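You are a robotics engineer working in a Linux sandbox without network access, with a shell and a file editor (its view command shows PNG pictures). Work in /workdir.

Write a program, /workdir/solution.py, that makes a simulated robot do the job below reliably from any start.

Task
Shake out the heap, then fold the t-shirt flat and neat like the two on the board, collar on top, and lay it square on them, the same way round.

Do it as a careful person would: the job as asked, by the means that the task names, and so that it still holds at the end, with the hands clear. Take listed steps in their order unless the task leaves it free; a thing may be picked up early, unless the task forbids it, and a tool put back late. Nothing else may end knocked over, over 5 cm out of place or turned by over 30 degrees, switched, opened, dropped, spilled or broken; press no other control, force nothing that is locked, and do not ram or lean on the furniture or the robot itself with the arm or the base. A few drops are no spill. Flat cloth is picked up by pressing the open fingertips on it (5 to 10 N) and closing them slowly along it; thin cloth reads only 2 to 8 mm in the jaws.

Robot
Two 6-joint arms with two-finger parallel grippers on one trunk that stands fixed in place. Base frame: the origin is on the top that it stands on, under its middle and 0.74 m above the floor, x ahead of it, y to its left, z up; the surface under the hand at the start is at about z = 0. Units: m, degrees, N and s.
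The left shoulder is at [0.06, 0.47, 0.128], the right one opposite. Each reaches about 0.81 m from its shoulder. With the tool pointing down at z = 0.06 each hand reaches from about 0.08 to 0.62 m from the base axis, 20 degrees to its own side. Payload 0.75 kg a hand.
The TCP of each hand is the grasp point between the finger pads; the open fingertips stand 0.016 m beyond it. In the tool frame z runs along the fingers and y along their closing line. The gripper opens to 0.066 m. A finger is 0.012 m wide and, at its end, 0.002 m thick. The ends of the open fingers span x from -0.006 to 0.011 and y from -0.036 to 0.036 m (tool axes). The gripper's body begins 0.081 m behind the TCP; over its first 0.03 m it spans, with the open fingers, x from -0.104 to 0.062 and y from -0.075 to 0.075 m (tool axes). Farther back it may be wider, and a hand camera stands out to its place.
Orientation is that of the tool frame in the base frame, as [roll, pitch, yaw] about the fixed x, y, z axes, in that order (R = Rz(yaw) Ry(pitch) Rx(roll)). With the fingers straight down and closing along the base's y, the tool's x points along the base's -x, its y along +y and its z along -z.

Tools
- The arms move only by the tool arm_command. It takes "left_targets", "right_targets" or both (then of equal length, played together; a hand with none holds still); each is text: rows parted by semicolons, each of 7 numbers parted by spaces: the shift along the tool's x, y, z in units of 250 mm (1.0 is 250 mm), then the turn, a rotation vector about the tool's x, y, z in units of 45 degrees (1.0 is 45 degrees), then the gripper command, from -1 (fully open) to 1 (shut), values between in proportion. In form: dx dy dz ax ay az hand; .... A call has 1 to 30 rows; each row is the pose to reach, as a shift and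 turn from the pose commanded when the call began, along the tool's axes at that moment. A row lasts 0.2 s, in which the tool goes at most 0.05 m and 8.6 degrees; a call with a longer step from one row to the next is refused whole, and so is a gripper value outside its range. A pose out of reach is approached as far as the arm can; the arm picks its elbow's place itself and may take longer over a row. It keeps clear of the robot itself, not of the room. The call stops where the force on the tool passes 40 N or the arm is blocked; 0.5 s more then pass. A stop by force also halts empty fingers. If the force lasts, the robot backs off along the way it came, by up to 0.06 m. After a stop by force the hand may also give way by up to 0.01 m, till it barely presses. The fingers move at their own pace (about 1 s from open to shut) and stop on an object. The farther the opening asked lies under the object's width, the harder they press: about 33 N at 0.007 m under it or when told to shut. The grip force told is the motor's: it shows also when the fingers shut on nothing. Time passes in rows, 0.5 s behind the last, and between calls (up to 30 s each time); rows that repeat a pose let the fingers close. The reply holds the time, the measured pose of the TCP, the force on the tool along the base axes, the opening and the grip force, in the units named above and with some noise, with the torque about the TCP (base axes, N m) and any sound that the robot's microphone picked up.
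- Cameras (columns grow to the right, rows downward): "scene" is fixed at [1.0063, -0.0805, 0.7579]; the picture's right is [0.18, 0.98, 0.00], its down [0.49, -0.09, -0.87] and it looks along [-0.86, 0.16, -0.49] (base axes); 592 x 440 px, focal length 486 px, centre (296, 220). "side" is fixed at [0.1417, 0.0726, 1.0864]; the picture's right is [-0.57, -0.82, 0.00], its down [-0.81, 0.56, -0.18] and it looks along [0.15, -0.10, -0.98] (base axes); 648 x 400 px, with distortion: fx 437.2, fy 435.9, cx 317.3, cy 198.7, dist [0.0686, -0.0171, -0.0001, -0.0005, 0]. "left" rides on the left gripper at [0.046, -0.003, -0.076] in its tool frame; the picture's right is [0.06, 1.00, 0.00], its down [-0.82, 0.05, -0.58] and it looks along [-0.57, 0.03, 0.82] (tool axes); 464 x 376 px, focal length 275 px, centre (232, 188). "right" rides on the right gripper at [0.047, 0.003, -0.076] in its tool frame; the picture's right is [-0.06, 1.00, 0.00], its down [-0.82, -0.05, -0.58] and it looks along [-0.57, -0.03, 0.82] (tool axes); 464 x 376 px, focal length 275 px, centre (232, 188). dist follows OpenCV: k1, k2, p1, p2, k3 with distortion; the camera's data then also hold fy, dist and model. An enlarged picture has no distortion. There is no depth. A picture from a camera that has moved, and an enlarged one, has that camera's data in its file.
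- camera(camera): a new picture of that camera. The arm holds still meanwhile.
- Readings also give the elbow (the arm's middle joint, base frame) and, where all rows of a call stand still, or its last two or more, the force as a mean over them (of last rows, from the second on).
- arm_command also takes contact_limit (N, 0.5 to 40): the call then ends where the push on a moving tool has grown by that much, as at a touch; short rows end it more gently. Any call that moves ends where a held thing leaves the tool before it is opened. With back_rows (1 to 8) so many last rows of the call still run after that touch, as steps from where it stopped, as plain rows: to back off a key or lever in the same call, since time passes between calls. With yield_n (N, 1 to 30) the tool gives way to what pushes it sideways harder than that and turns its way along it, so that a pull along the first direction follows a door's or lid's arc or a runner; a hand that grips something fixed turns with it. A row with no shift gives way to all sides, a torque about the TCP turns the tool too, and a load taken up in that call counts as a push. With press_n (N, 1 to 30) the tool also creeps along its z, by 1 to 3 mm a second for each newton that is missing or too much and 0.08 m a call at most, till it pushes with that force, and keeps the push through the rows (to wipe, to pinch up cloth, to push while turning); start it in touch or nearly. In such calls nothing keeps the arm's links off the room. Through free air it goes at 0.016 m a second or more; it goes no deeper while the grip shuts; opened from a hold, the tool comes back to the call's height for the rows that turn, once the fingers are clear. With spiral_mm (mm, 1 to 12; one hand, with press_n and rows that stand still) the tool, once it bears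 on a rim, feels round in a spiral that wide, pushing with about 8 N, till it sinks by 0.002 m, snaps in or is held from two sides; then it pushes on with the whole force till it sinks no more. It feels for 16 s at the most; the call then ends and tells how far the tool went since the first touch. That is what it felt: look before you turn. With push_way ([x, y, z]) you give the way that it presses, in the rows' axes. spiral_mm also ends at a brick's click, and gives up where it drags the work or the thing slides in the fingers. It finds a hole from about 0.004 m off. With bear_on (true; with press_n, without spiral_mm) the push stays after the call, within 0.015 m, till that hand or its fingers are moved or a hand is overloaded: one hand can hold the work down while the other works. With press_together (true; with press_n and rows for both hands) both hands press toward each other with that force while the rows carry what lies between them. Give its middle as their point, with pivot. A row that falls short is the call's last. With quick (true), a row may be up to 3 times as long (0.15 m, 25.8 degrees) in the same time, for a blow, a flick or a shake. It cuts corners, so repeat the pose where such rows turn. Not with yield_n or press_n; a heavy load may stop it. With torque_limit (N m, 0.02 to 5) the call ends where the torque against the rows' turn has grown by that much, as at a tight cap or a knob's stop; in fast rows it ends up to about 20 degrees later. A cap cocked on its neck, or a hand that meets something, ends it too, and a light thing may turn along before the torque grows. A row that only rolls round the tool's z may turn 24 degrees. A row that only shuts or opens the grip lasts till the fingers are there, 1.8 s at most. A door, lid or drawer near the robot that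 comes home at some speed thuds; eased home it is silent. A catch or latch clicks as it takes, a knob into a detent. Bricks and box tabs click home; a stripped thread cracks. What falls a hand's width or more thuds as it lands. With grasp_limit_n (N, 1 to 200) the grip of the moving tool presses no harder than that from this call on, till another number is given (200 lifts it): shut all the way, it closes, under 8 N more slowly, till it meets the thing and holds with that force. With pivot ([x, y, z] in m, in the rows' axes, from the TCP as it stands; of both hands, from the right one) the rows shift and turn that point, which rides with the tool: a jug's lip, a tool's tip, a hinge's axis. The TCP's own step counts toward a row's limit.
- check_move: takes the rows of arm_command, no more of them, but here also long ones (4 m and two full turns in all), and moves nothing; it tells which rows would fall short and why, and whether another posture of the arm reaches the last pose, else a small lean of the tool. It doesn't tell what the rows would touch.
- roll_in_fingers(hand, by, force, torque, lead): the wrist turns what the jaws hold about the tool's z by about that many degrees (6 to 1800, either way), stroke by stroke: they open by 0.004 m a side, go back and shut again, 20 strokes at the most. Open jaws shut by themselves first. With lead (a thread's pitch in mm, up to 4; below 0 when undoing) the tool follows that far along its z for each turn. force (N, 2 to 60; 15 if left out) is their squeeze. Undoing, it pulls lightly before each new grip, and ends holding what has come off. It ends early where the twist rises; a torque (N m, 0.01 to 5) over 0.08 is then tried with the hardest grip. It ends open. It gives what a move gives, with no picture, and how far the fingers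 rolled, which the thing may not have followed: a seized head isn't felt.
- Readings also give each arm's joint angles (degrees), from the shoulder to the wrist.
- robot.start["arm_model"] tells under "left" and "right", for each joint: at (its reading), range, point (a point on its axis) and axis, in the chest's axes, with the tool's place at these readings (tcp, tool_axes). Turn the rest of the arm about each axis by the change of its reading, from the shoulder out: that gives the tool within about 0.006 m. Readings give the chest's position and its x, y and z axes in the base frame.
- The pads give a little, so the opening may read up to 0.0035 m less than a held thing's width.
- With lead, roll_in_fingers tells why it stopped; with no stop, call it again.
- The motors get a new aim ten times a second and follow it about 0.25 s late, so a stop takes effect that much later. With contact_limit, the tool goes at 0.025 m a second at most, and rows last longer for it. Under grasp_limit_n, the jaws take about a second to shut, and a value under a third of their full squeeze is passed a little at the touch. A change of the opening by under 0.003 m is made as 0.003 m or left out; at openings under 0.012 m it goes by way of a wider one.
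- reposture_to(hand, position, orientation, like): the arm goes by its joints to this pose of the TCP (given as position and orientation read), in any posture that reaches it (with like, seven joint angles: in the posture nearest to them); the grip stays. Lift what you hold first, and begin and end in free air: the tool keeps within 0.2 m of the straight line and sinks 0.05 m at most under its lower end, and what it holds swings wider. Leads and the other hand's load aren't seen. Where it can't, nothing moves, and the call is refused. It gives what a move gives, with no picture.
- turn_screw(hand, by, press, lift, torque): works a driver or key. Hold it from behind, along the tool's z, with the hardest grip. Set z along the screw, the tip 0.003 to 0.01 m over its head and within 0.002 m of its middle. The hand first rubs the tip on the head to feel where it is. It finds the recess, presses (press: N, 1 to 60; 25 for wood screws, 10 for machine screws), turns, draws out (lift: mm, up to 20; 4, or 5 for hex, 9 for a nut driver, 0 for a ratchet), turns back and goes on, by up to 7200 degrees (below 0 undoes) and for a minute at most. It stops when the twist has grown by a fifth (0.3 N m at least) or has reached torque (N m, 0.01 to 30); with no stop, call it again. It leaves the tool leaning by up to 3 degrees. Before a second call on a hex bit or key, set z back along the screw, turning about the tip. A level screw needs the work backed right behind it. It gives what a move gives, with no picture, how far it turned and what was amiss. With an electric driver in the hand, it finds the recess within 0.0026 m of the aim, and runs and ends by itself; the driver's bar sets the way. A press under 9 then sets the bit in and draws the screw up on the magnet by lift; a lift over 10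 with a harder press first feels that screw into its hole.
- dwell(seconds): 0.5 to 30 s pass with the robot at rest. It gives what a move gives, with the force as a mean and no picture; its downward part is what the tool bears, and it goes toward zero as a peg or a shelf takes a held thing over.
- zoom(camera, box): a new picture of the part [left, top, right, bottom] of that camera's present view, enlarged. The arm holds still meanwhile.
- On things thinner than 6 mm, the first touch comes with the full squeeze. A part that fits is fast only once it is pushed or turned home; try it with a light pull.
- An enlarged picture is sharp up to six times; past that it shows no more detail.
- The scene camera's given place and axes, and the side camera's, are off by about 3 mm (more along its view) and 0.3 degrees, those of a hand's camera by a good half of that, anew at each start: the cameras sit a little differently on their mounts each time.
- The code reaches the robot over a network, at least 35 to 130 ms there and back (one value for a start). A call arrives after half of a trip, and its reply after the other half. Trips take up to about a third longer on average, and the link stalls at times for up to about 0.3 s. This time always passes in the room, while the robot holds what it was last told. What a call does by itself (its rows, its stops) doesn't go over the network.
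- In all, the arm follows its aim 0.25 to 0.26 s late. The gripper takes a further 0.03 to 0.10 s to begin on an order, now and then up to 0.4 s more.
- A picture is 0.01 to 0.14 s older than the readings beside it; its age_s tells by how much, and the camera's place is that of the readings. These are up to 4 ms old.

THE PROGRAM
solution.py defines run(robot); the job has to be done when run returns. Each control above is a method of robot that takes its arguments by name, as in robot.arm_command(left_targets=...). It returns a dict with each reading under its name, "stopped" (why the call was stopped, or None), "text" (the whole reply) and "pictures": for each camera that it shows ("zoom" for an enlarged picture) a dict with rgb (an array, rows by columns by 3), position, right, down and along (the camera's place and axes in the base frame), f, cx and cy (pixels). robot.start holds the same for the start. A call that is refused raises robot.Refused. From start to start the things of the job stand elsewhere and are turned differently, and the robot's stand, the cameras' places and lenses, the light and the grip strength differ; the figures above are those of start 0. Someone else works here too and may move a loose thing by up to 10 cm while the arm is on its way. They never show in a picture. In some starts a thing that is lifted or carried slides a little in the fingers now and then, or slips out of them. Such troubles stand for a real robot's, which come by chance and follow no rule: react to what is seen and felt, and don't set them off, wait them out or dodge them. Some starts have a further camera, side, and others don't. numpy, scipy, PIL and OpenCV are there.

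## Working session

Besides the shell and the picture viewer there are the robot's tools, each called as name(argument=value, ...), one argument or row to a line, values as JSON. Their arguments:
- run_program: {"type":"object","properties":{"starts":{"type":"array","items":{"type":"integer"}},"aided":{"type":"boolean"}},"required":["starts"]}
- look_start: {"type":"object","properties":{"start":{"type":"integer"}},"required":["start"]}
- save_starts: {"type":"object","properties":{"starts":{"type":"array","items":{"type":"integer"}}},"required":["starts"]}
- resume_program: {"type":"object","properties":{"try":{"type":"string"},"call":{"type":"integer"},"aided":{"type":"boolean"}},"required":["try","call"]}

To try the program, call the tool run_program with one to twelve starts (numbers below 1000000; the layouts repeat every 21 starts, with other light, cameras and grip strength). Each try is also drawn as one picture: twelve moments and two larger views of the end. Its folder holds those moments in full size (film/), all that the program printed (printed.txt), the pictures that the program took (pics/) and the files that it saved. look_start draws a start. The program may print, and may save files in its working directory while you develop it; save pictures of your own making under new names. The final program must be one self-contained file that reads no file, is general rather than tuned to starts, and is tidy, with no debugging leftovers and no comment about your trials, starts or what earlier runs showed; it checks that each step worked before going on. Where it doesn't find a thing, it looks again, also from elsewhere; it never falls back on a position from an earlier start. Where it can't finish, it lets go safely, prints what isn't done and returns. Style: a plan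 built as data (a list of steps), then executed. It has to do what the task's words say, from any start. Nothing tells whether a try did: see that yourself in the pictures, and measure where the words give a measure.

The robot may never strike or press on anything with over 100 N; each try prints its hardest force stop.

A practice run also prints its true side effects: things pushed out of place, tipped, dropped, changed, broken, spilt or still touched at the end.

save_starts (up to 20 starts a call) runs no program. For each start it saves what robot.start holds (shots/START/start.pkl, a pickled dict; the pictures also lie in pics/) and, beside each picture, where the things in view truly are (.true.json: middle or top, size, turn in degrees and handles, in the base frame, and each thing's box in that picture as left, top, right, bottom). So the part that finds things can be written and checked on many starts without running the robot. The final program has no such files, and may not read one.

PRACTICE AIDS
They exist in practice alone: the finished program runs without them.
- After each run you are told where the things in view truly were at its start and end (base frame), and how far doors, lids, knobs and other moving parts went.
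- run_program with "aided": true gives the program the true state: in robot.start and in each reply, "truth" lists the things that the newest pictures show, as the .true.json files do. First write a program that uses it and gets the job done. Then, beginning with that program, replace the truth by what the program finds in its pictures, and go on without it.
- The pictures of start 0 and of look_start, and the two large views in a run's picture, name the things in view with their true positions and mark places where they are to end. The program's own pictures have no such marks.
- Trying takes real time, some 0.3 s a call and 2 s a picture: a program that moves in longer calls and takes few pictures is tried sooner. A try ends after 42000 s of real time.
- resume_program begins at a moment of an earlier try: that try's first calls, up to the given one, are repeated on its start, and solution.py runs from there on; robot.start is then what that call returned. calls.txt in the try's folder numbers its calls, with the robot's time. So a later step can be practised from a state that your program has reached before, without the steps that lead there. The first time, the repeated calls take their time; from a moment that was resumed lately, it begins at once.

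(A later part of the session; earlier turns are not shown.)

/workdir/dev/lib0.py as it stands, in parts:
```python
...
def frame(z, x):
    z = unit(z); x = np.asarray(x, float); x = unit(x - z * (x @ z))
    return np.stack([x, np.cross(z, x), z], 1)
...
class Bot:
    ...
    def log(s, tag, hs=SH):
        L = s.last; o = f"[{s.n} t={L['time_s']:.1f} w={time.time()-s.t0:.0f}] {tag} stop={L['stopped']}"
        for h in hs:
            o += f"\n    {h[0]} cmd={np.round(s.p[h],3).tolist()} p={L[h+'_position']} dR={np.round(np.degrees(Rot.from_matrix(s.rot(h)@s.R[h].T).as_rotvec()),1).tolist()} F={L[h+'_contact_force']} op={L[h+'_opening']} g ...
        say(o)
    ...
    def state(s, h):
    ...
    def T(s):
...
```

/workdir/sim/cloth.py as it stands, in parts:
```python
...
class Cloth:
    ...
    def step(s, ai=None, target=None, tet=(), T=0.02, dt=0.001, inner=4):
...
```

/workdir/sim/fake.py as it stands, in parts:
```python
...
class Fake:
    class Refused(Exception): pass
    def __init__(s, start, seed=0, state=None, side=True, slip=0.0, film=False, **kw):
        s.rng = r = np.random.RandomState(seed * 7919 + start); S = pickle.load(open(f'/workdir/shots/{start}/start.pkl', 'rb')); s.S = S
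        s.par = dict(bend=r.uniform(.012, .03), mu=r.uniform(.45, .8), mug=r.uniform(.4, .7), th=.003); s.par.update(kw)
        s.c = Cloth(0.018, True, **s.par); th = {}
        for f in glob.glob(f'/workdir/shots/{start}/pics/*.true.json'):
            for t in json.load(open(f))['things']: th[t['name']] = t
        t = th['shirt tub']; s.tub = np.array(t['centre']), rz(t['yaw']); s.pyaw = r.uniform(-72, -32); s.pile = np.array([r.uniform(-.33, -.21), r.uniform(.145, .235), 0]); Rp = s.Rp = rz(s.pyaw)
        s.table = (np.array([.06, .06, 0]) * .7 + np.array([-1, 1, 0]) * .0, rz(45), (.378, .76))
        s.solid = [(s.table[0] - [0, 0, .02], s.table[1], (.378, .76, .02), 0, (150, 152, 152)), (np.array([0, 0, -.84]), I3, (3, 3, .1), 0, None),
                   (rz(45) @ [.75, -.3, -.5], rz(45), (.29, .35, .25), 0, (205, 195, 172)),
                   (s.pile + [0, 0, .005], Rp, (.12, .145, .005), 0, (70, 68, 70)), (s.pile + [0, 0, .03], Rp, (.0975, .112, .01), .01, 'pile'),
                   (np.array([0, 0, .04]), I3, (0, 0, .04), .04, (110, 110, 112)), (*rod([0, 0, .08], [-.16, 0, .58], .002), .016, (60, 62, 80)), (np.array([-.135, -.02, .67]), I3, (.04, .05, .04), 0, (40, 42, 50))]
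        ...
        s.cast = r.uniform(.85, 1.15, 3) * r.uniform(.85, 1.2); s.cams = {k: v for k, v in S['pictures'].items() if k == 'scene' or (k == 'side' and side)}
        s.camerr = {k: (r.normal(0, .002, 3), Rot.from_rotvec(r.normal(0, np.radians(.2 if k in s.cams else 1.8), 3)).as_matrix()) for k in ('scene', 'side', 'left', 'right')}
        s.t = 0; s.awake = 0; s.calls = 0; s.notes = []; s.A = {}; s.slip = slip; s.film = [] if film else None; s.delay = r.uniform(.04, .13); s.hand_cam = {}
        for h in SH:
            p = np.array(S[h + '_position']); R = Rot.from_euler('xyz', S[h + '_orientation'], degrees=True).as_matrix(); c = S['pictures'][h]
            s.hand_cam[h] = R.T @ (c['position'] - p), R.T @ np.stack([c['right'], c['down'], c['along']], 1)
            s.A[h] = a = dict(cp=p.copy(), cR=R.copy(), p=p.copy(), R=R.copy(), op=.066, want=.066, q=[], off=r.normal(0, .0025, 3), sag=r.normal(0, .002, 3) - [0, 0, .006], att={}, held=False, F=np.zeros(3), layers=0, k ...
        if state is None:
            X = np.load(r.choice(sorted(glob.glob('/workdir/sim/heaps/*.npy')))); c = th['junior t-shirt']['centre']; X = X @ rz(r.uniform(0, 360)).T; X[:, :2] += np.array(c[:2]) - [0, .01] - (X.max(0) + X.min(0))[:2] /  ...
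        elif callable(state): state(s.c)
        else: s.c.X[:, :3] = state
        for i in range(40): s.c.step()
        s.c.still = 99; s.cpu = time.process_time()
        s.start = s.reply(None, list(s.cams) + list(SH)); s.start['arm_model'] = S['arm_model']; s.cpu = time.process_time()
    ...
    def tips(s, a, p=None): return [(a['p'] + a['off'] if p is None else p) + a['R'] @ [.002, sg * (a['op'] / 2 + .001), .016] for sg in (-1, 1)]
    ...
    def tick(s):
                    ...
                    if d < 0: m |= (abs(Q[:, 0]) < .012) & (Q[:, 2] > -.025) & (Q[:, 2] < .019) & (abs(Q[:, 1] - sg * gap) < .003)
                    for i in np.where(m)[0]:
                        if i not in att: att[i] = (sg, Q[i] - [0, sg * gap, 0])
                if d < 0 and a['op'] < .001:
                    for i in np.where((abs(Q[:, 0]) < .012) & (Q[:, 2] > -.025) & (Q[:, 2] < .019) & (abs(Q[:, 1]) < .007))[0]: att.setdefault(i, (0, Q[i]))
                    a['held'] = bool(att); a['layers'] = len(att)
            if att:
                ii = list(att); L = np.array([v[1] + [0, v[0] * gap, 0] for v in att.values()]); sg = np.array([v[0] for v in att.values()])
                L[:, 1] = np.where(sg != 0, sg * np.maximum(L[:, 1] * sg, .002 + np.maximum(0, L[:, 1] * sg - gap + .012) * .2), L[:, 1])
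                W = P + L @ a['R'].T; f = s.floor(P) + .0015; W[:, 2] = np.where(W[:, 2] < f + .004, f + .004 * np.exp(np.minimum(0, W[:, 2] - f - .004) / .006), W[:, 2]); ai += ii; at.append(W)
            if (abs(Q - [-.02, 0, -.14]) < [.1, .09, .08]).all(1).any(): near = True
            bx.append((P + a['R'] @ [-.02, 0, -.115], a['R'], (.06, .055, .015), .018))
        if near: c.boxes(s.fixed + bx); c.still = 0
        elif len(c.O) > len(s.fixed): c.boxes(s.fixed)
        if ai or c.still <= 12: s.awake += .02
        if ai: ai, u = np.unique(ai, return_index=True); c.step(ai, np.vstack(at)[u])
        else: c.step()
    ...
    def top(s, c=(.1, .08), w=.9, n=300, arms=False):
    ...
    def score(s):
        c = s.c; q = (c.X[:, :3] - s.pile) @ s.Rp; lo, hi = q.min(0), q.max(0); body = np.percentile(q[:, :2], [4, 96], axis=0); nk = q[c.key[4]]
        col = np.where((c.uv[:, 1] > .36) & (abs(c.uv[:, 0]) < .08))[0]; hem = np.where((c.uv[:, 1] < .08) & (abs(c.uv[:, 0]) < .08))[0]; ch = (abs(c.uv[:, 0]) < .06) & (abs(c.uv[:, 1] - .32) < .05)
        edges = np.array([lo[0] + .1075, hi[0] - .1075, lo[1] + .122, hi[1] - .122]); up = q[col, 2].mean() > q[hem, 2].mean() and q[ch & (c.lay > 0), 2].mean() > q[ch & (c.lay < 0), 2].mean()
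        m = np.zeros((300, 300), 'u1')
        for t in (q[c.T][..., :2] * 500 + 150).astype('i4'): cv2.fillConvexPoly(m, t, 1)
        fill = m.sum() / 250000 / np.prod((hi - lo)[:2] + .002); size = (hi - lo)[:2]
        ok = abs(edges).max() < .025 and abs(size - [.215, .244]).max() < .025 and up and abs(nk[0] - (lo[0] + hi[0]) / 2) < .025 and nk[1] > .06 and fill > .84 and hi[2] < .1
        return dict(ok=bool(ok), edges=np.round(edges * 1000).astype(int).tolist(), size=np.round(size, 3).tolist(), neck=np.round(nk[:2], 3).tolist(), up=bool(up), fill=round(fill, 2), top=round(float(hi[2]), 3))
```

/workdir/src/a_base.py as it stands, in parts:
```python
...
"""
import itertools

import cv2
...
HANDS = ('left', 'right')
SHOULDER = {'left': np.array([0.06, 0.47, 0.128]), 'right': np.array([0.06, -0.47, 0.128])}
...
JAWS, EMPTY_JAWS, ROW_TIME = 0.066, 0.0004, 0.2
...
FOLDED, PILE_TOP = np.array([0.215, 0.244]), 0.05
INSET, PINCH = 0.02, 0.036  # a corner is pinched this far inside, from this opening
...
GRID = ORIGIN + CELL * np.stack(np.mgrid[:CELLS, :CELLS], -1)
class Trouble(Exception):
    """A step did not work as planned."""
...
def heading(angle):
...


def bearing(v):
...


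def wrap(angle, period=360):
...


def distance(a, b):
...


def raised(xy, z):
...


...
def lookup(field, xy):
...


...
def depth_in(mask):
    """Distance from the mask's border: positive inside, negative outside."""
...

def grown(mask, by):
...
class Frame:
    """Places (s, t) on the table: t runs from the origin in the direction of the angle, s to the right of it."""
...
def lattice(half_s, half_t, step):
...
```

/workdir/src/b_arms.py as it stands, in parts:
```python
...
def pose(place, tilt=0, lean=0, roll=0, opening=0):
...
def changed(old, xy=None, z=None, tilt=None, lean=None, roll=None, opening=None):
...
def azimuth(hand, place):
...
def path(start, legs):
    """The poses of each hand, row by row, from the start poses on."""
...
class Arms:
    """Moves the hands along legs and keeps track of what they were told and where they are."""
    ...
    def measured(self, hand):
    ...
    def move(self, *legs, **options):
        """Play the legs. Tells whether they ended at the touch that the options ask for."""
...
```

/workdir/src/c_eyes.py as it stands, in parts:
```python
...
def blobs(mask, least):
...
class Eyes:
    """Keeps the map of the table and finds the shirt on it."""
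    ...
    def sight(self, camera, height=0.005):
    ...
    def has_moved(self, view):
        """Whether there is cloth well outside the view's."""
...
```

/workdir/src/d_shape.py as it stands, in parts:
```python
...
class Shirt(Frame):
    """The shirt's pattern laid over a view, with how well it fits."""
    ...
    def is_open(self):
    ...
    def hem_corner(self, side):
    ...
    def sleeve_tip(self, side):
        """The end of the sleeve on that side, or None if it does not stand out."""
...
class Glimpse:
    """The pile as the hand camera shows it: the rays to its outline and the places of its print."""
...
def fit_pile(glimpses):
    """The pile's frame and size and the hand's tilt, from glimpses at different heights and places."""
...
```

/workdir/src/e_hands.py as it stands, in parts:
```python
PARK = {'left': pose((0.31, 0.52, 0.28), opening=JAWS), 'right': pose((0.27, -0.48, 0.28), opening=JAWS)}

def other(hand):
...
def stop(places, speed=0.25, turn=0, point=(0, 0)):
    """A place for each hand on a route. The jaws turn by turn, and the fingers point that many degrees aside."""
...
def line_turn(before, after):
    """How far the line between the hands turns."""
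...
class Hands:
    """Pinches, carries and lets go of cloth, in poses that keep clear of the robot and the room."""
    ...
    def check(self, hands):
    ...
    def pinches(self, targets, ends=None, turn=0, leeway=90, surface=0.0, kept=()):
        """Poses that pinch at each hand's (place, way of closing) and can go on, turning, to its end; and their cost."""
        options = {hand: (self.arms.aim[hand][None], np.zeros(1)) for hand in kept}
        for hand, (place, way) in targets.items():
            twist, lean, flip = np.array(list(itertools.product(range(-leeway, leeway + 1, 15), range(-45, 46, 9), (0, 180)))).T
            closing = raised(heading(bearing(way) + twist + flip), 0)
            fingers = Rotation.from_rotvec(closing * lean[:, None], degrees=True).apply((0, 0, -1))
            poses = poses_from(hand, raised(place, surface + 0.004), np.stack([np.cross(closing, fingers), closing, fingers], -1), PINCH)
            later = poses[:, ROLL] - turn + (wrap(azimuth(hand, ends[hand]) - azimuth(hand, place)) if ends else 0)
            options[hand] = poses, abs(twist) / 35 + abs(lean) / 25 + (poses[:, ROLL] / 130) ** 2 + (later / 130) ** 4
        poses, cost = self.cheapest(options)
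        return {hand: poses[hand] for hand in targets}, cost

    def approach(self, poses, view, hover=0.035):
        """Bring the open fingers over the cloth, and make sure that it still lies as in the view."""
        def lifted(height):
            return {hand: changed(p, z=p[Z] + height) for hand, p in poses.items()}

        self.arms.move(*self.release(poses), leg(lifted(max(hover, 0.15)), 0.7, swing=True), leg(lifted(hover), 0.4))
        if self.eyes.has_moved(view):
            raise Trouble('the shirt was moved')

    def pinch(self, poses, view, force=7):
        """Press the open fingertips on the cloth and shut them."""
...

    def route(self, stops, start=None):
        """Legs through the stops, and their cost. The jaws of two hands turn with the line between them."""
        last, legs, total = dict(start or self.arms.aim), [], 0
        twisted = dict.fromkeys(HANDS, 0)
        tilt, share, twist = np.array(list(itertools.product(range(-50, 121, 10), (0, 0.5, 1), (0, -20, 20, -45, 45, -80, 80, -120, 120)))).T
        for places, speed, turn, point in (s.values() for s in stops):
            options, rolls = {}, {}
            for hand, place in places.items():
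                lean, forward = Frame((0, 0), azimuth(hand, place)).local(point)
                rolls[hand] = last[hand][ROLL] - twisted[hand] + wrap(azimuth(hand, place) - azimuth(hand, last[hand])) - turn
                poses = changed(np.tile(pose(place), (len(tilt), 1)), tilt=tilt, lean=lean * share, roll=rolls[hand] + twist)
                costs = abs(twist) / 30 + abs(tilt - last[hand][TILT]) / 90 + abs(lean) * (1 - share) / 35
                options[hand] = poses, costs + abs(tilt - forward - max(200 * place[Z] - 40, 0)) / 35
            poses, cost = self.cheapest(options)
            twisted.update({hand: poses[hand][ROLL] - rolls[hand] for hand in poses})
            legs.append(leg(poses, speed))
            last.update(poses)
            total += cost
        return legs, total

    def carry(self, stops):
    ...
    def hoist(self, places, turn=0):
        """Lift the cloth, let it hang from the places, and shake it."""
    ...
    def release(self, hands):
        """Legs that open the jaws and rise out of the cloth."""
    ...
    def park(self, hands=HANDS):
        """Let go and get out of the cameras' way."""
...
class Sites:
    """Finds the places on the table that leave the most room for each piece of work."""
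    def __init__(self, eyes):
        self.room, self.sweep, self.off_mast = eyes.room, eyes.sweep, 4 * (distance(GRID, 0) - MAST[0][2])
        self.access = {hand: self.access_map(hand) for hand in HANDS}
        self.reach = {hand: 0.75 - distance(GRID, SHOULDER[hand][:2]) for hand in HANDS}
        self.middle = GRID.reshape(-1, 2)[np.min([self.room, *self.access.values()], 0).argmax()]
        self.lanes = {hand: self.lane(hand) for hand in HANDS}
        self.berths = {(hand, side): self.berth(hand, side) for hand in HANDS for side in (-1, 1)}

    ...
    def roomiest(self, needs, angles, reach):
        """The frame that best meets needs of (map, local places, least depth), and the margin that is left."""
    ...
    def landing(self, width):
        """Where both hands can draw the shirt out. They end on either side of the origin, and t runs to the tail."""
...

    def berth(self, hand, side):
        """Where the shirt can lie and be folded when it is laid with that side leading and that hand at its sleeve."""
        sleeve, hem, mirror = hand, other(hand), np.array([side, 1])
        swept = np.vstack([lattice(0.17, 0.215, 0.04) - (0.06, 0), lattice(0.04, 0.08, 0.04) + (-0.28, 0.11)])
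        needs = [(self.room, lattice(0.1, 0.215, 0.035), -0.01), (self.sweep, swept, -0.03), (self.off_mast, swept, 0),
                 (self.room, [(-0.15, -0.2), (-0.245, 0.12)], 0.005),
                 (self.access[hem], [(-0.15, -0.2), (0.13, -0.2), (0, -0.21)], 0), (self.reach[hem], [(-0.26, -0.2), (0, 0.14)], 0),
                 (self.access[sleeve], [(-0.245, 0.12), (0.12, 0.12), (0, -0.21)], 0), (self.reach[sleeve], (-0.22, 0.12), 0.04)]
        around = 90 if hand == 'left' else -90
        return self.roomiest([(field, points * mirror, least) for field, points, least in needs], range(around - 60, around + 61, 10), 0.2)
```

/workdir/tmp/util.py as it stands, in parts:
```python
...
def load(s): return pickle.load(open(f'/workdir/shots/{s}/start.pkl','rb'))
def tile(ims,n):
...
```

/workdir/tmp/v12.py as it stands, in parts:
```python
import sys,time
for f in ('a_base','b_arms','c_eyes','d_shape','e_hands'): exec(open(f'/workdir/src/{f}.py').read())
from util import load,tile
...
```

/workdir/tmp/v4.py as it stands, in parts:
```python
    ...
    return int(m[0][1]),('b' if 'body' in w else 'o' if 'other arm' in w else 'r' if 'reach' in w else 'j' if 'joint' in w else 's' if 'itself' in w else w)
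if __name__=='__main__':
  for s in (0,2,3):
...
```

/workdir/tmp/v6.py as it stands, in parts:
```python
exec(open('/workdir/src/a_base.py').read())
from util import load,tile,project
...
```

View /workdir/tmp/o.png

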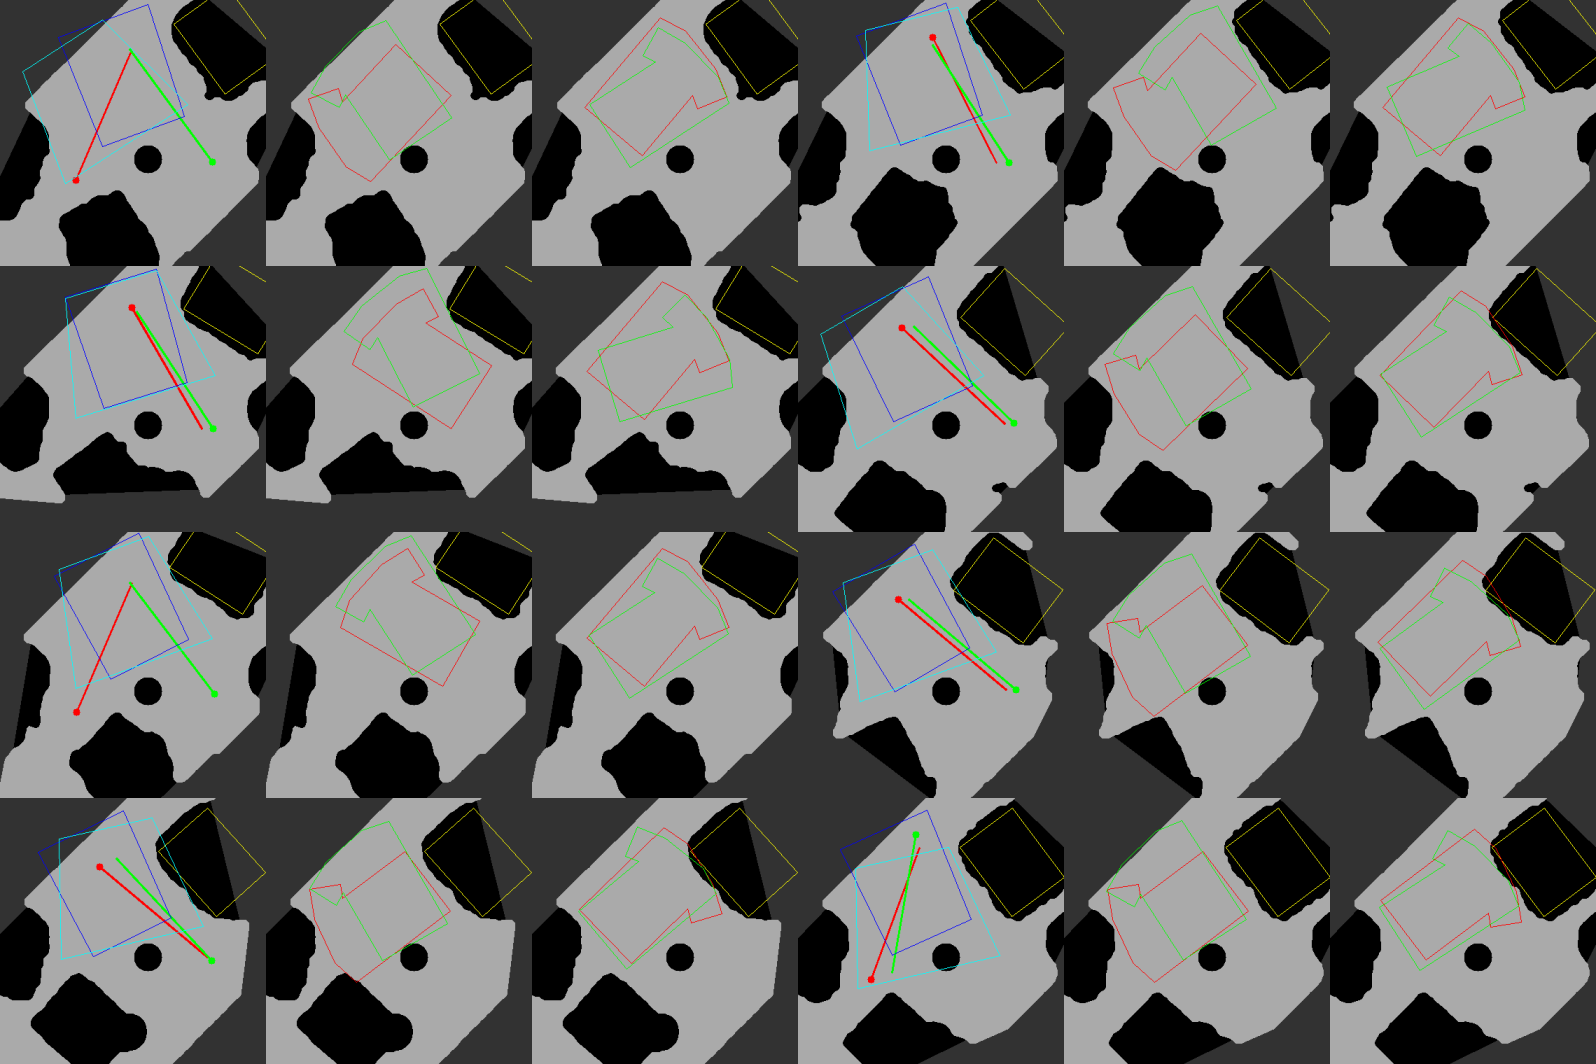

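```bash
cd /workdir && python - <<'EOF'
s=open('src/e_hands.py').read()
s=s.replace("self.berths = {(hand, side): self.berth(hand, side) for hand in HANDS for side in (-1, 1)}","self.berths = {hand: self.berth(hand) for hand in HANDS}")
a=s.index("    def berth(self, hand, side):")
s=s[:a]+'''    def berth(self, sleeve):
        """Where the shirt can lie and be folded when it is laid by one side, with that hand at the sleeve."""
        hem, side = other(sleeve), NEAR_SIDE[sleeve]
        swept = np.vstack([lattice(0.17, 0.215, 0.04) - (0.06, 0), lattice(0.04, 0.08, 0.04) + (-0.28, 0.11)])
        needs = [(self.room, lattice(0.1, 0.215, 0.035), -0.005), (self.sweep, swept, -0.025), (self.off_mast, swept, 0),
                 (self.room, [(-0.15, -0.2), (-0.245, 0.12)], 0.005),
                 (self.access[hem], [(-0.15, -0.2), (0.13, -0.2), (0, -0.21)], 0), (self.reach[hem], [(-0.26, -0.2), (0, 0.14)], 0),
                 (self.access[sleeve], [(-0.245, 0.12), (0.12, 0.12), (0, -0.21)], 0), (self.reach[sleeve], (-0.22, 0.12), 0.04)]
        needs = [(field, np.multiply(points, (side, 1)), least) for field, points, least in needs]
        return self.roomiest(needs, np.arange(-50, 51, 10) - 90 * side, 0.2)[0]


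'''
s=s.replace("PARK = {","NEAR_SIDE = {'left': -1, 'right': 1}  # the side that is held and laid nearest the robot, by the hand at its sleeve\nPARK = {",1)
s=s.replace("np.stack([np.cross(closing, fingers), closing, fingers], -1), PINCH)","np.stack([np.cross(closing, fingers), closing, fingers], -1), PINCH)")
open('src/e_hands.py','w').write(s)
EOF
cat > src/f_job.py <<'EOF'
HALF_WIDTH, LENGTH = 0.1, 0.236  # where the folds are made
GATHER, LEAD, DROOP = 0.014, 0.55, 0.03
HEM_END, LEAN_FOLD = -1, 35


def require(condition, complaint):
    if not condition:
        raise Trouble(complaint)


def cheapest_of(plan, choices):
    """Of the choices that can be planned, the plan that costs least."""
    plans = []
    for choice in choices:
        with contextlib.suppress(Trouble):
            plans.append(plan(*choice))
    require(plans, 'there is no way to take hold of the shirt')
    return min(plans, key=lambda plan: plan[0])[1:]


class Job:
    """The steps of the job. Each checks its result and raises Trouble if it falls short."""

    def __init__(self, robot):
        self.arms = Arms(robot)
        self.eyes = Eyes(robot, self.arms)
        self.hands = Hands(self.arms, self.eyes)

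    def look(self):
        self.hands.park()
        self.view = self.eyes.look()
        return self.view

    def survey(self):
        self.hands.park()
        self.eyes.survey()
        self.sites = Sites(self.eyes)

    def shake_out(self):
        """Pick the shirt up with one hand, shake it and trail it along the table."""
        view = self.look()
        depth = depth_in(view.cloth)

        def plan(hand):
            room = np.min([depth, self.sites.access[hand], np.maximum(self.eyes.room, 0.02)], 0)
            place = GRID.reshape(-1, 2)[room.argmax()]
            require(room.max() > 0.005, 'the shirt is out of reach')
            poses, cost = self.hands.pinches({hand: (place, heading(azimuth(hand, place) + 90))})
            return cost - 100 * room.max() - (hand == 'right'), hand, poses

        self.holder, poses = cheapest_of(plan, zip(HANDS))
        self.hands.pinch(poses, view, hover=0.13)
        self.trail()

    def trail(self):
        lane = self.sites.lanes[self.holder]
        self.hands.hoist({self.holder: raised(lane.place((0, 0.36)), 0.56)})
        self.hands.carry([stop({self.holder: raised(lane.place((0, 0.5)), 0.4)}, 0.4),
                          stop({self.holder: raised(lane.origin, 0.08)}, 0.3)])
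        self.view, self.tail = self.eyes.look(), lane

    def regrip(self):
        """Let the free hand take the corner that trails farthest."""
        free, held = other(self.holder), self.arms.aim[self.holder][:3]

        def plan(tip):
            far = self.tail.local(tip.place)[1]
            require(far > 0.12 and distance(tip.place, held[:2]) > 0.17 and lookup(self.eyes.room, tip.grip) > 0, 'no corner trails')
            turn = wrap(100 - bearing(tip.grip - held[:2]) + 180 * (free == 'right'))
            poses, cost = self.hands.pinches({free: (tip.grip, tip.inward)}, turn=turn, kept=[self.holder])
            return cost / 20 - tip.boldness - 2 * far, poses

        poses, = cheapest_of(plan, zip(tips(self.view)))
        self.hands.pinch(poses, self.view)
        self.holder = free

    def lay(self, ends, way, drop):
        """Hang the shirt from both hands, shake it, and draw it onto the table. It trails the ends in the given way."""
        low = min(end[Z] for end in ends.values())

        def places(out, height):
            return {hand: end + raised(way * (out + LEAD * (end[Z] - low)), height - low) for hand, end in ends.items()}

        def in_reach(out):
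            return all(distance(place, SHOULDER[hand]) < 0.78 for hand, place in places(out, drop).items())

        hanging = places(0.2, 0.49)
        self.hands.hoist(hanging, line_turn({hand: self.arms.aim[hand][:2] for hand in HANDS}, {hand: hanging[hand][:2] for hand in HANDS}))
        out = max(filter(in_reach, np.arange(0.2, 0.55, 0.01)))
        self.hands.carry([stop(places(out, drop + 0.06), 0.35) if in_reach(out + 0.02) else stop(places(out - 0.03, drop + 0.06), 0.35),
                          stop(places(out, drop), 0.2), stop(ends, 0.25)])
        self.view = self.eyes.look()

    def spread(self):
        """Change grips, corner by corner, till the shirt lies open."""
        for _ in range(5):
            self.regrip()
            width = min(distance(self.arms.aim['left'][:3], self.arms.aim['right'][:3]), 0.52)
            self.tail = self.sites.landing(width)
            ends = {hand: raised(self.tail.place((s, 0)), 0.03) for hand, s in zip(HANDS, (-width / 2, width / 2))}
            self.lay(ends, self.tail.axes[1], 0.38)
            self.shirt = Shirt(self.view)
            if self.shirt.is_open():
                return
        raise Trouble('the shirt does not open')

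    def side_hold(self, shirt, side, sleeve):
        """The cost and poses of taking one side, with that hand at its sleeve, and where the hands end when they lay it."""
        grips = {sleeve: shirt.sleeve_tip(side), other(sleeve): shirt.hem_corner(side)}
        require(grips[sleeve] and all(lookup(self.eyes.room, tip.grip) > 0 for tip in grips.values()), 'that side cannot be taken')
        berth, near = self.sites.berths[sleeve], NEAR_SIDE[sleeve]
        local = {hand: shirt.local(tip.grip) * (side, 1) for hand, tip in grips.items()}
        rise = {hand: s - local[other(sleeve)][0] + 0.035 for hand, (s, _) in local.items()}
        ends = {hand: raised(berth.place(((s - 0.37 * rise[hand]) * near, t)), rise[hand]) for hand, (s, t) in local.items()}
        turn = line_turn({hand: tip.grip for hand, tip in grips.items()}, {hand: end[:2] for hand, end in ends.items()})
        require(abs(turn) < 135, 'the arms would cross')
        poses, cost = self.hands.pinches({hand: (tip.grip, shirt.axes[0]) for hand, tip in grips.items()}, ends, turn)
        return cost + 8 * (shirt.face_up == (side == near)), sleeve, poses, ends, local

    def fold(self, frame, starts, ends, way, base=0.012):
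        """Stops that carry each hand's grip over to its end, in the frame; the grips go the given way."""
        def places(share, height):
            return {hand: raised(frame.place(start + (ends[hand] - start) * share), base + height * distance(ends[hand], start) / 2)
                    for hand, start in starts.items()}

        point = -LEAN_FOLD * (np.asarray(way) @ frame.axes)
        return [stop(places(0.12, 0.35), 0.15), stop(places(0.5, 0.85), 0.2, point=point / 2),
                stop(places(0.85, 0.35), 0.2, point=point), stop(places(1, 0), 0.12, point=point)]

    def fold_first_side(self):
        """Take one side, lay the shirt face down by it, and fold that side in."""
        shirt, sides = Shirt(self.look(), self.shirt), (-1, 1)
        for _ in range(2):
            self.sleeve, poses, ends, local = cheapest_of(self.side_hold, itertools.product([shirt], sides, HANDS))
            berth, near = self.sites.berths[self.sleeve], NEAR_SIDE[self.sleeve]
            self.hands.pinch(poses, self.view)
            self.lay(ends, -near * berth.axes[0], 0.34)
            laid = SAMPLES[:, 0] * near < 0.06
            shirt = Shirt(self.view, berth, laid)
            starts = {hand: shirt.local(self.arms.aim[hand][:2]) for hand in HANDS}
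            flaps = {hand: s - GATHER - HALF_WIDTH for hand, (s, _) in local.items()}
            ends = {hand: np.array([near * (HALF_WIDTH - flaps[hand]), starts[hand][1]]) for hand in HANDS}
            over = {hand: np.array([near * (HALF_WIDTH + flaps[hand]), starts[hand][1]]) for hand in HANDS}
            self.hands.carry(self.fold(shirt, over, ends, (-near, 0))[1:])
            self.shirt = shirt = Shirt(self.look(), shirt, laid)
            if not shirt.face_up:
                require(shirt.is_open(), 'the shirt does not lie flat')
                return
            sides = [-near]
        raise Trouble('the shirt still lies face up')

    def fold_second_side(self):
        shirt, far = self.shirt, -NEAR_SIDE[self.sleeve]
        sleeve = shirt.sleeve_tip(far)
        require(sleeve, 'the far sleeve does not lie out')
        starts = {self.sleeve: shirt.local(sleeve.grip), other(self.sleeve): shirt.local(shirt.hem_corner(far).grip)}
        ends = {hand: np.array([2 * far * (HALF_WIDTH + GATHER) - s, t]) for hand, (s, t) in starts.items()}
        poses, _ = self.hands.pinches({hand: (shirt.place(start), shirt.axes[0]) for hand, start in starts.items()})
        self.hands.pinch(poses, self.view)
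        self.hands.carry(self.fold(shirt, starts, ends, (-far, 0)))
        self.bundle, self.size, jutting = box(self.look().cloth, shirt.angle)
        require(abs(self.size[0] - FOLDED[0]) < 0.022 and jutting[0] < 0.02, 'the sides are not folded in neatly')

    def fold_across(self):
        """Fold the hem up to the shoulders."""
        strip, length = self.bundle, self.size[1]
        start = HEM_END * (length / 2 - INSET)
        end = 2 * HEM_END * (LENGTH - length / 2 + GATHER) - start

        def plan(side):
            across = {hand: s * side * (self.size[0] / 2 - 0.028) for hand, s in zip(HANDS, (-1, 1))}
            poses, cost = self.hands.pinches({hand: (strip.place((s, start)), strip.axes[1]) for hand, s in across.items()})
            starts, ends = ({hand: np.array([s, t]) for hand, s in across.items()} for t in (start, end))
            stops = self.fold(strip, starts, ends, (0, -HEM_END), 0.025)
            return cost + self.hands.route(stops, poses)[1] / 3, poses, stops

        poses, stops = cheapest_of(plan, [(-1,), (1,)])
        self.hands.pinch(poses, self.view)
        self.hands.carry(stops)
        self.bundle, self.size, jutting = box(self.look().cloth, strip.angle + 180 * (HEM_END > 0))
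        require(abs(self.size - FOLDED).max() < 0.022 and jutting.max() < 0.02, 'the shirt is not folded square')

    def glimpse(self, place, back, height, aside=0):
        """Look at a place with the left hand's camera, from nearer its shoulder."""
        spot = Frame(place, azimuth('left', place)).place((aside, -back))
        self.arms.move(leg({'left': pose(raised(spot, height), tilt=-8, opening=JAWS)}, 0.5, swing=True), leg({}, rows=2))
        return Glimpse(self.eyes.sight('left', PILE_TOP - 0.005), self.eyes.tint, self.arms.measured('left')[:3], place)

    def find_pile(self):
        """Find the pile with the left hand's camera, first where the fixed cameras saw other cloth."""
        guesses = sorted((GRID[blob].mean(0) for blob in blobs(self.eyes.elsewhere & grown(self.eyes.top, 0.1), 0.004)), key=np.linalg.norm)
        guesses = [place for place in guesses if self.sites.access['left'] is not None and distance(place, SHOULDER['left'][:2]) < 0.65][:1]
        for guess in guesses + [SHOULDER['left'][:2] + 0.45 * heading(angle) for angle in (-135, -165, -110)]:
            with contextlib.suppress(Trouble):
                middle = self.glimpse(guess, 0.2, 0.27).middle
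                views = ((0.2, 0.27, 0.08), (0.2, 0.27, -0.08), (0.15, 0.12, 0))
                self.pile, _, _ = fit_pile([self.glimpse(middle, *view) for view in views])
                return self.hands.park()
        raise Trouble('the pile is not found')

    def stack(self):
        """Take the folded shirt by its fold, turn it over and lay it on the pile, collar first."""
        bundle, pile, length = self.bundle, self.pile, self.size[1]
        edge = INSET - length / 2
        flip = HEM_END < 0
        turn = wrap(pile.angle + 180 * flip - bundle.angle - azimuth('left', pile.origin) + azimuth('left', bundle.origin))
        turn += azimuth('left', pile.origin) - azimuth('left', bundle.origin)
        poses, _ = self.hands.pinches({'left': (bundle.place((0, edge)), bundle.axes[1])}, {'left': pile.origin}, turn, leeway=0)
        self.hands.pinch(poses, self.look())
        high = PILE_TOP + length + 0.02
        first, last = bundle.place((0, edge + 0.6 * length)), pile.place((0, length / 2 + 0.05))
        shoulder = SHOULDER['left'][:2]
        angles = np.linspace(azimuth('left', first), azimuth('left', last), 5)
        radii = np.linspace(distance(first, shoulder), distance(last, shoulder), 5)
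        arc = shoulder + heading(angles) * np.r_[radii[0], 0.29, 0.29, 0.29, radii[-1]][:, None]
        stops = [stop({'left': raised(first, high - 0.04)}, 0.2)]
        stops += [stop({'left': raised(place, high)}, 0.2, turn / 4) for place in arc[1:]]
        stops += [stop({'left': raised(last, high - 0.06)}, 0.1),
                  stop({'left': raised(pile.place((0, edge + GATHER)), PILE_TOP + 0.02)}, 0.12)]
        self.hands.carry(stops)
        self.hands.park()


PLAN = [('look the table over', Job.survey, 0), ('find the pile', Job.find_pile, 1), ('shake out the heap', Job.shake_out, 2),
        ('spread the shirt', Job.spread, 2), ('fold one side in', Job.fold_first_side, 2),
        ('fold the other side in', Job.fold_second_side, 2), ('fold it across', Job.fold_across, 2),
        ('lay it on the pile', Job.stack, 2)]
EOF
python - <<'EOF'
s=open('/workdir/src/a_base.py').read()
s=s.replace("import itertools\n","import contextlib\nimport itertools\n",1)
open('/workdir/src/a_base.py','w').write(s)
s=open('/workdir/src/e_hands.py').read()
a=s.index("    def approach("); b=s.index("    def route(")
s=s[:a]+'''    def pinch(self, poses, view, hover=0.035):
        """Press the open fingertips on the cloth and shut them, once it is sure that the cloth still lies as in the view."""
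        def lifted(height):
            return leg({hand: changed(p, z=p[Z] + height) for hand, p in poses.items()}, 0.4)

        self.arms.move(*self.release(poses), {**lifted(0.15), 'speed': 0.7, 'swing': True}, lifted(hover))
        if self.eyes.has_moved(view):
            raise Trouble('the shirt was moved')
        down = {hand: changed(p, xy=2 * p[:2] - self.arms.measured(hand)[:2], z=p[Z] + 0.002) for hand, p in poses.items()}
        shut = {hand: changed(p, opening=0) for hand, p in down.items()}
        self.arms.move(leg(down, 0.12), leg(down, rows=3), leg(shut), press_n=7)
        self.check(poses)

'''+s[b:]
open('/workdir/src/e_hands.py','w').write(s)
EOF
cat > sim/h.py <<'EOF'
"""stand-in harness: python h.py FIRST LAST state start:seed ... [K=V ...]"""
import sys,os,time,traceback,pickle
os.environ['OPENBLAS_NUM_THREADS']='1'
sys.path[:0]=['/workdir/sim','/workdir/tmp']
import numpy as np,cv2
cv2.setNumThreads(1)
from fake import Fake
from util import tile
def build(over={}):
    G={}
    for f in sorted(os.listdir('/workdir/src')):
        if f.endswith('.py'): exec(compile(open('/workdir/src/'+f).read(),f,'exec'),G)
    G.update(over); return G
def play(start,seed,state,first,last,over={},cl={},film=False,strict=False):
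    G=build(over); par=dict(bend=.012,comp=.3); par.update(cl)
    r=Fake(start,seed,None,film=film,**par); job=G['Job'](r); ims=[]; log=[]
    def snap(tag,c=(.15,.08),w=.8):
        a=r.top(c,w,260).copy(); cv2.putText(a,f'{start}:{seed} {tag} {r.t:.0f}',(2,11),0,.38,(255,255,0),1); ims.append(a)
    if not strict:
        req=G['require']
        def soft(c,m):
            if not c and sys._getframe(1).f_code.co_name.startswith('fold'): log.append('!'+m)
            else: req(c,m)
        G['require']=soft
    lay=G['Job'].lay
    def lay2(self,*a): lay(self,*a); snap('lay')
    G['Job'].lay=lay2
    ok=True
    try:
        job.survey()
        if state is not None:
            state(r.c,job)
            for i in range(30): r.c.step()
            if first>2: job.view=job.eyes.look(); job.shirt=G['Shirt'](job.view)
        if last>=7:
            if over.get('TRUEPILE',1): job.pile=G['Frame'](r.pile[:2]-r.A['left']['off'][:2],r.pyaw+90)
            else: job.find_pile(); log.append(f"pile err {np.round((job.pile.origin-r.pile[:2]+r.A['left']['off'][:2])*1000)} {G['wrap'](job.pile.angle-r.pyaw-90):.1f}")
        t0=r.t
        for i in range(first,last+1):
            name,fn,_=G['PLAN'][i]; fn(job)
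            if i==7: snap('end',r.pile[:2],.45); log.append(str(r.score()))
            elif i!=3: snap(name[:14])
            if i in(5,6): log.append(f'size {job.size.round(3)}')
    except G['Trouble'] as e:
        ok=False; log.append('TROUBLE '+str(e)+' @'+'/'.join(f'{f.name}:{f.lineno}' for f in traceback.extract_tb(e.__traceback__)[1:])); snap('trouble')
    return dict(ok=ok,log=log,ims=ims,r=r,job=job,G=G)
def parse(av):
    over={};cl={};jobs=[]
    for a in av:
        if '=' in a:
            k,v=a.split('='); (cl if k in('bend','mu','mug','th','shear','comp','slip','side') else over)[k]=eval(v)
        else: jobs.append(tuple(map(int,a.split(':'))))
    return over,cl,jobs
def one(a):
    (start,seed),first,last,mode,over,cl=a; t0=time.time(); rg=np.random.RandomState(seed)
    def flat(c,job):
        ang=[125,-55,35,215][seed%4]+rg.uniform(-8,8); c.flat((.215,.125),ang,up=bool(seed//4%2))
    try: o=play(start,seed,flat if mode=='flat' else None,first,last,over,cl,film=over.get('FILM',0))
    except Exception: return f'{start}:{seed} CRASH '+traceback.format_exc(),[],[]
    r=o['r']; return f"{start}:{seed} t={r.t:.0f} awake={r.awake:.0f} calls={r.calls} wall={time.time()-t0:.0f} {o['log']} {r.notes[:5]}",o['ims'],[a for t,a in r.film or []]
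if __name__=='__main__':
    from multiprocessing import Pool
    first,last,mode=int(sys.argv[1]),int(sys.argv[2]),sys.argv[3]; over,cl,jobs=parse(sys.argv[4:])
    with Pool(2) as p: res=p.map(one,[(j,first,last,mode,over,cl) for j in jobs],1)
    n=max(max(len(x[1]) for x in res),1); ims=[]
    for t,a,f in res: print(t); ims+=a+[np.zeros((1,1,3),'u1')]*(n-len(a))
    if n<=3: n*=2
    cv2.imwrite('/workdir/tmp/'+over.get('OUT','o')+'.png',tile(ims,n)[...,::-1])
    if res[0][2]: cv2.imwrite('/workdir/tmp/f.png',tile(res[0][2][:63],9)[...,::-1])
EOF
cd sim && time python h.py 4 7 flat 0:0 0:1 FILM=1
```

```text
0:0 t=44 awake=41 calls=35 wall=114 ['!the sides are not folded in neatly', 'size [0.139 0.22 ]', '!the shirt is not folded square', 'size [0.105 0.199]', 'TROUBLE there is no room for the hands @stack:208/pinches:60/cheapest:47'] [(14.3, 'JOINT JUMP left [-107.    1.  130.   -1.  -11.  -35.] [-105.   -2.  128.  -79.    2.   44.]'), (14.5, 'JOINT JUMP left [-105.   -2.  128.  -79.    2.   44.] [-103.   -4.  126.  -21.   12.  -13.]')]
0:1 t=20 awake=15 calls=19 wall=15 ['TROUBLE there is no room for the hands @fold_second_side:158/pinches:60/cheapest:47'] []
real	1m54.733s
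user	2m7.139s
sys	0m0.474s
```

View /workdir/tmp/o.png

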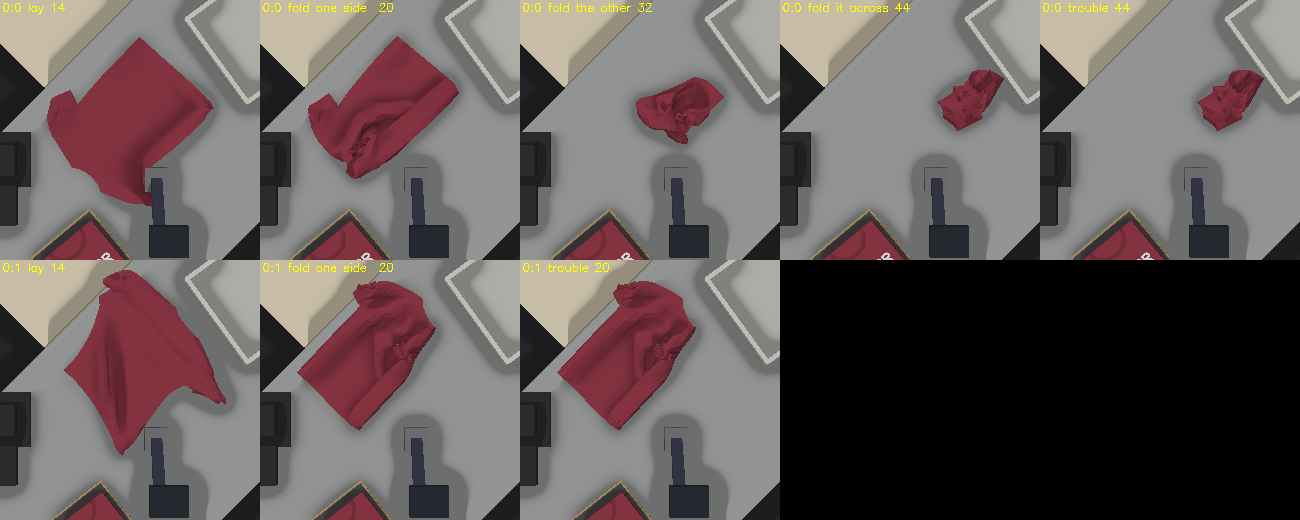

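View /workdir/tmp/f.png

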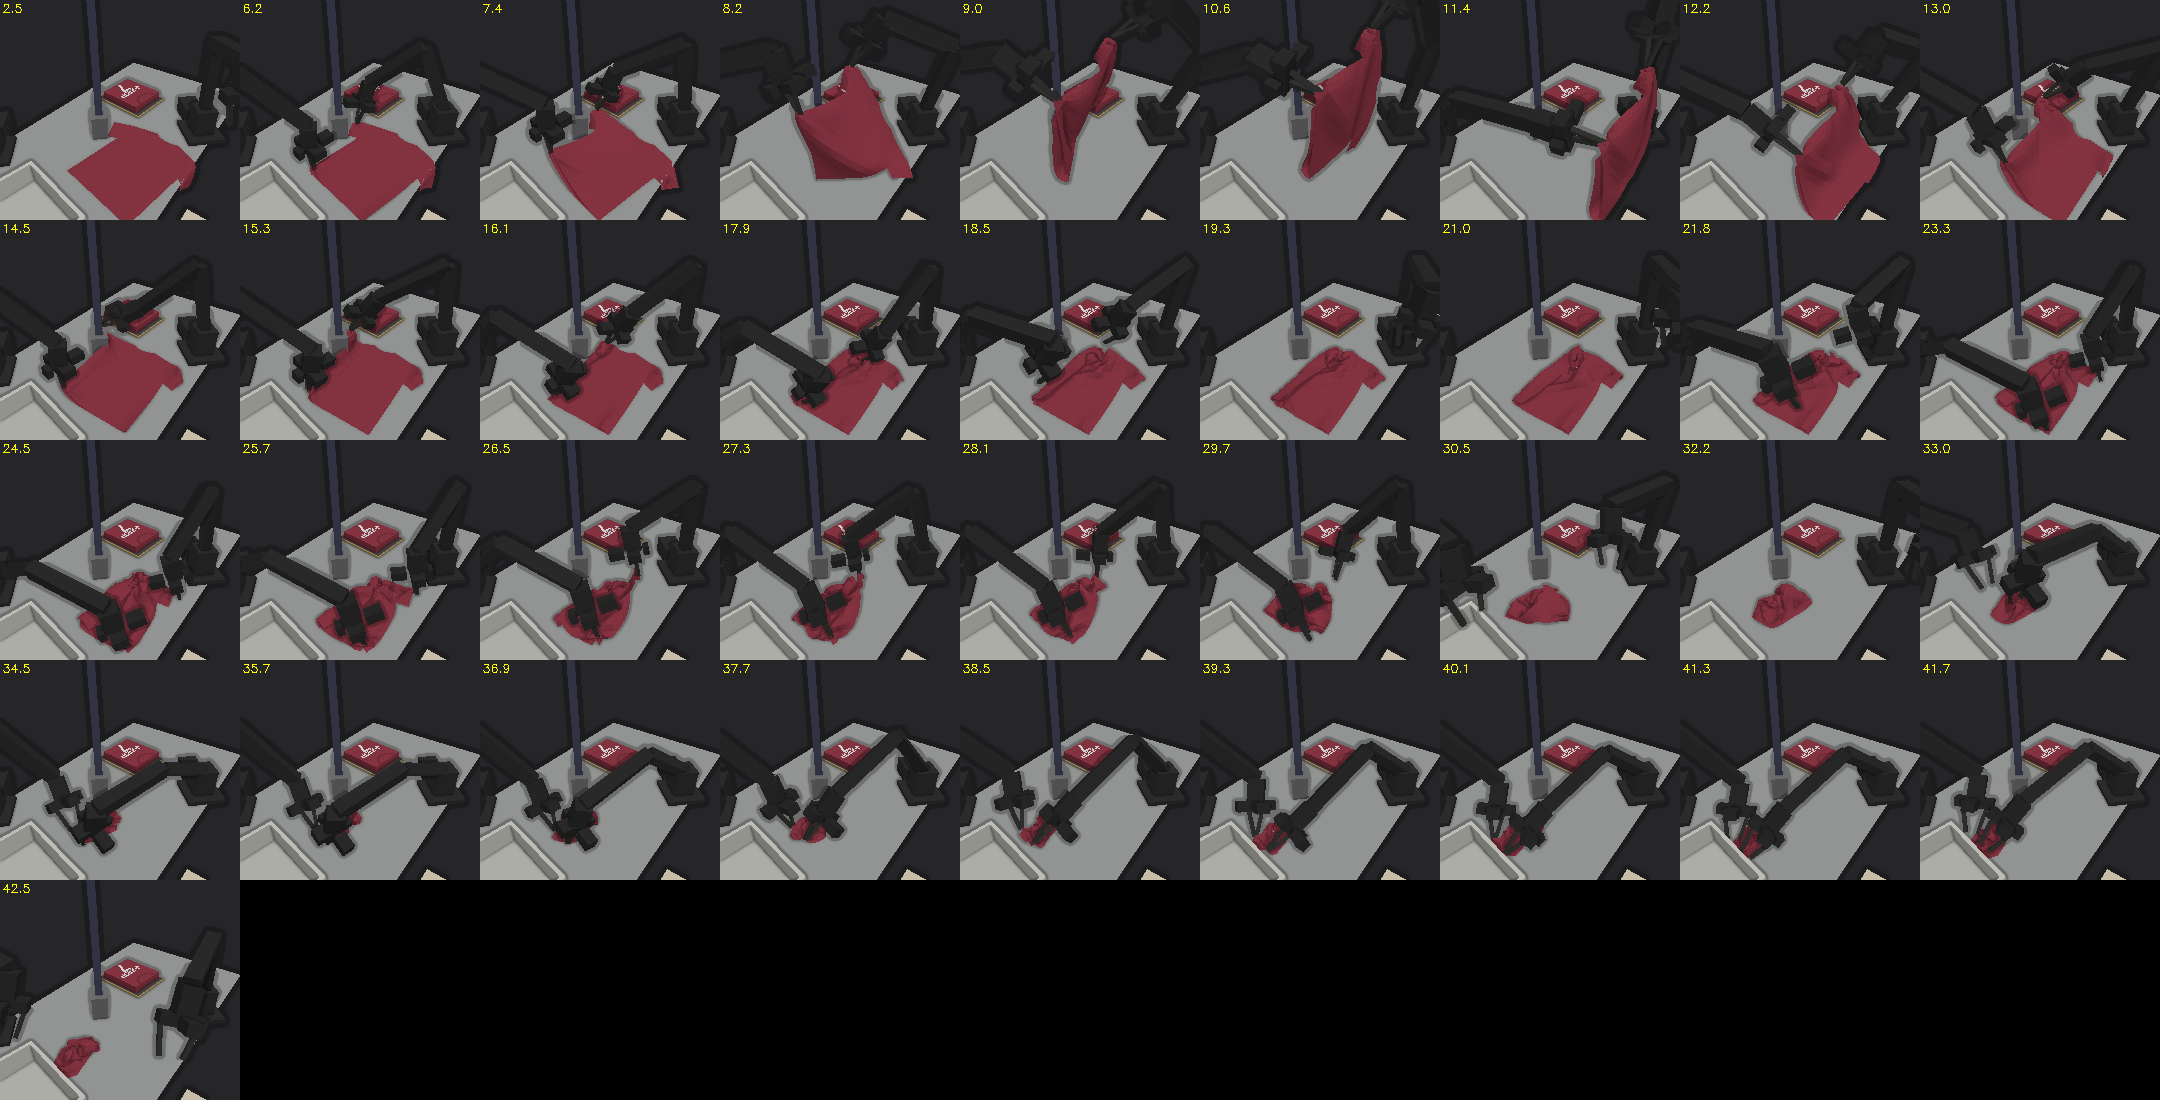

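```bash
cd /workdir/sim && cat mkheap.py && python - <<'EOF'
s=open('fake.py').read()
s=s.replace("slip=0.0, film=False, **kw):","slip=0.0, film=False, double=False, **kw):")
s=s.replace("Cloth(0.018, True, **s.par)","Cloth(0.018, double, **s.par)")
s=s.replace("X = np.load(r.choice(sorted(glob.glob('/workdir/sim/heaps/*.npy'))));","X = np.load(r.choice(sorted(glob.glob('/workdir/sim/heaps%s/*.npy' % ('' if double else '1')))));")
s=s.replace(".002 + np.maximum(0, L[:, 1] * sg - gap + .012) * .2)",".004 + np.maximum(0, L[:, 1] * sg - gap + .012) * .45)")
s=s.replace("and q[ch & (c.lay > 0), 2].mean() > q[ch & (c.lay < 0), 2].mean()","and np.cross(q[c.T[:, 1]] - q[c.T[:, 0]], q[c.T[:, 2]] - q[c.T[:, 0]])[ch[c.T[:, 0]] & (c.tside == 0), 2].mean() > 0")
open('fake.py','w').write(s)
EOF
```

```text
import os,sys
from cloth import *
os.makedirs('heaps',exist_ok=True)
for k in range(int(sys.argv[1]),int(sys.argv[2])):
    r=np.random.RandomState(k); c=Cloth(.018,True,bend=.025,mu=.7,mug=.7,th=.003); G=[((0,0,-.1),np.eye(3),(2,2,.1),0)]; c.boxes(G); c.flat(up=k%2)
    def move(i,f,dur):
        ai=np.where(np.linalg.norm(c.X[:,:3]-c.X[i,:3],axis=1)<.016)[0]; p0=c.X[ai,:3]-c.X[i,:3]; n=int(dur/.02); a=c.X[i,:3].copy()
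        for j in range(n): c.step(ai,p0+f(a,(j+1)/n))
    i=r.randint(c.n); move(i,lambda a,u:a+(np.array([0,0,.55])-a)*(.5-.5*np.cos(np.pi*u)),1.6); ph=r.uniform(0,6)
    wall=[]
    for a in np.arange(6)*np.pi/3:
        n=np.array([np.cos(a),np.sin(a),0]); z=n*.3+[0,0,.954]; x=np.cross([-n[1],n[0],0],z); wall.append((n*.13,np.stack([x,[-n[1],n[0],0],z],1),(.05,.2,.3),0))
    move(i,lambda a,u:a,.4); c.boxes(G+wall)
    move(i,lambda a,u:np.array([.05*np.sin(u*9+ph)*np.sin(u*3),.05*np.cos(u*7+ph)*np.sin(u*3),.55-.45*u]),2.)
    for j in range(30): c.step()
    c.boxes(G); c.still=0
    for j in range(60): c.step()
    print(k,np.round(np.ptp(c.X[:,:3],axis=0),3)); np.save(f'heaps/{k}.npy',c.X[:,:3])
```

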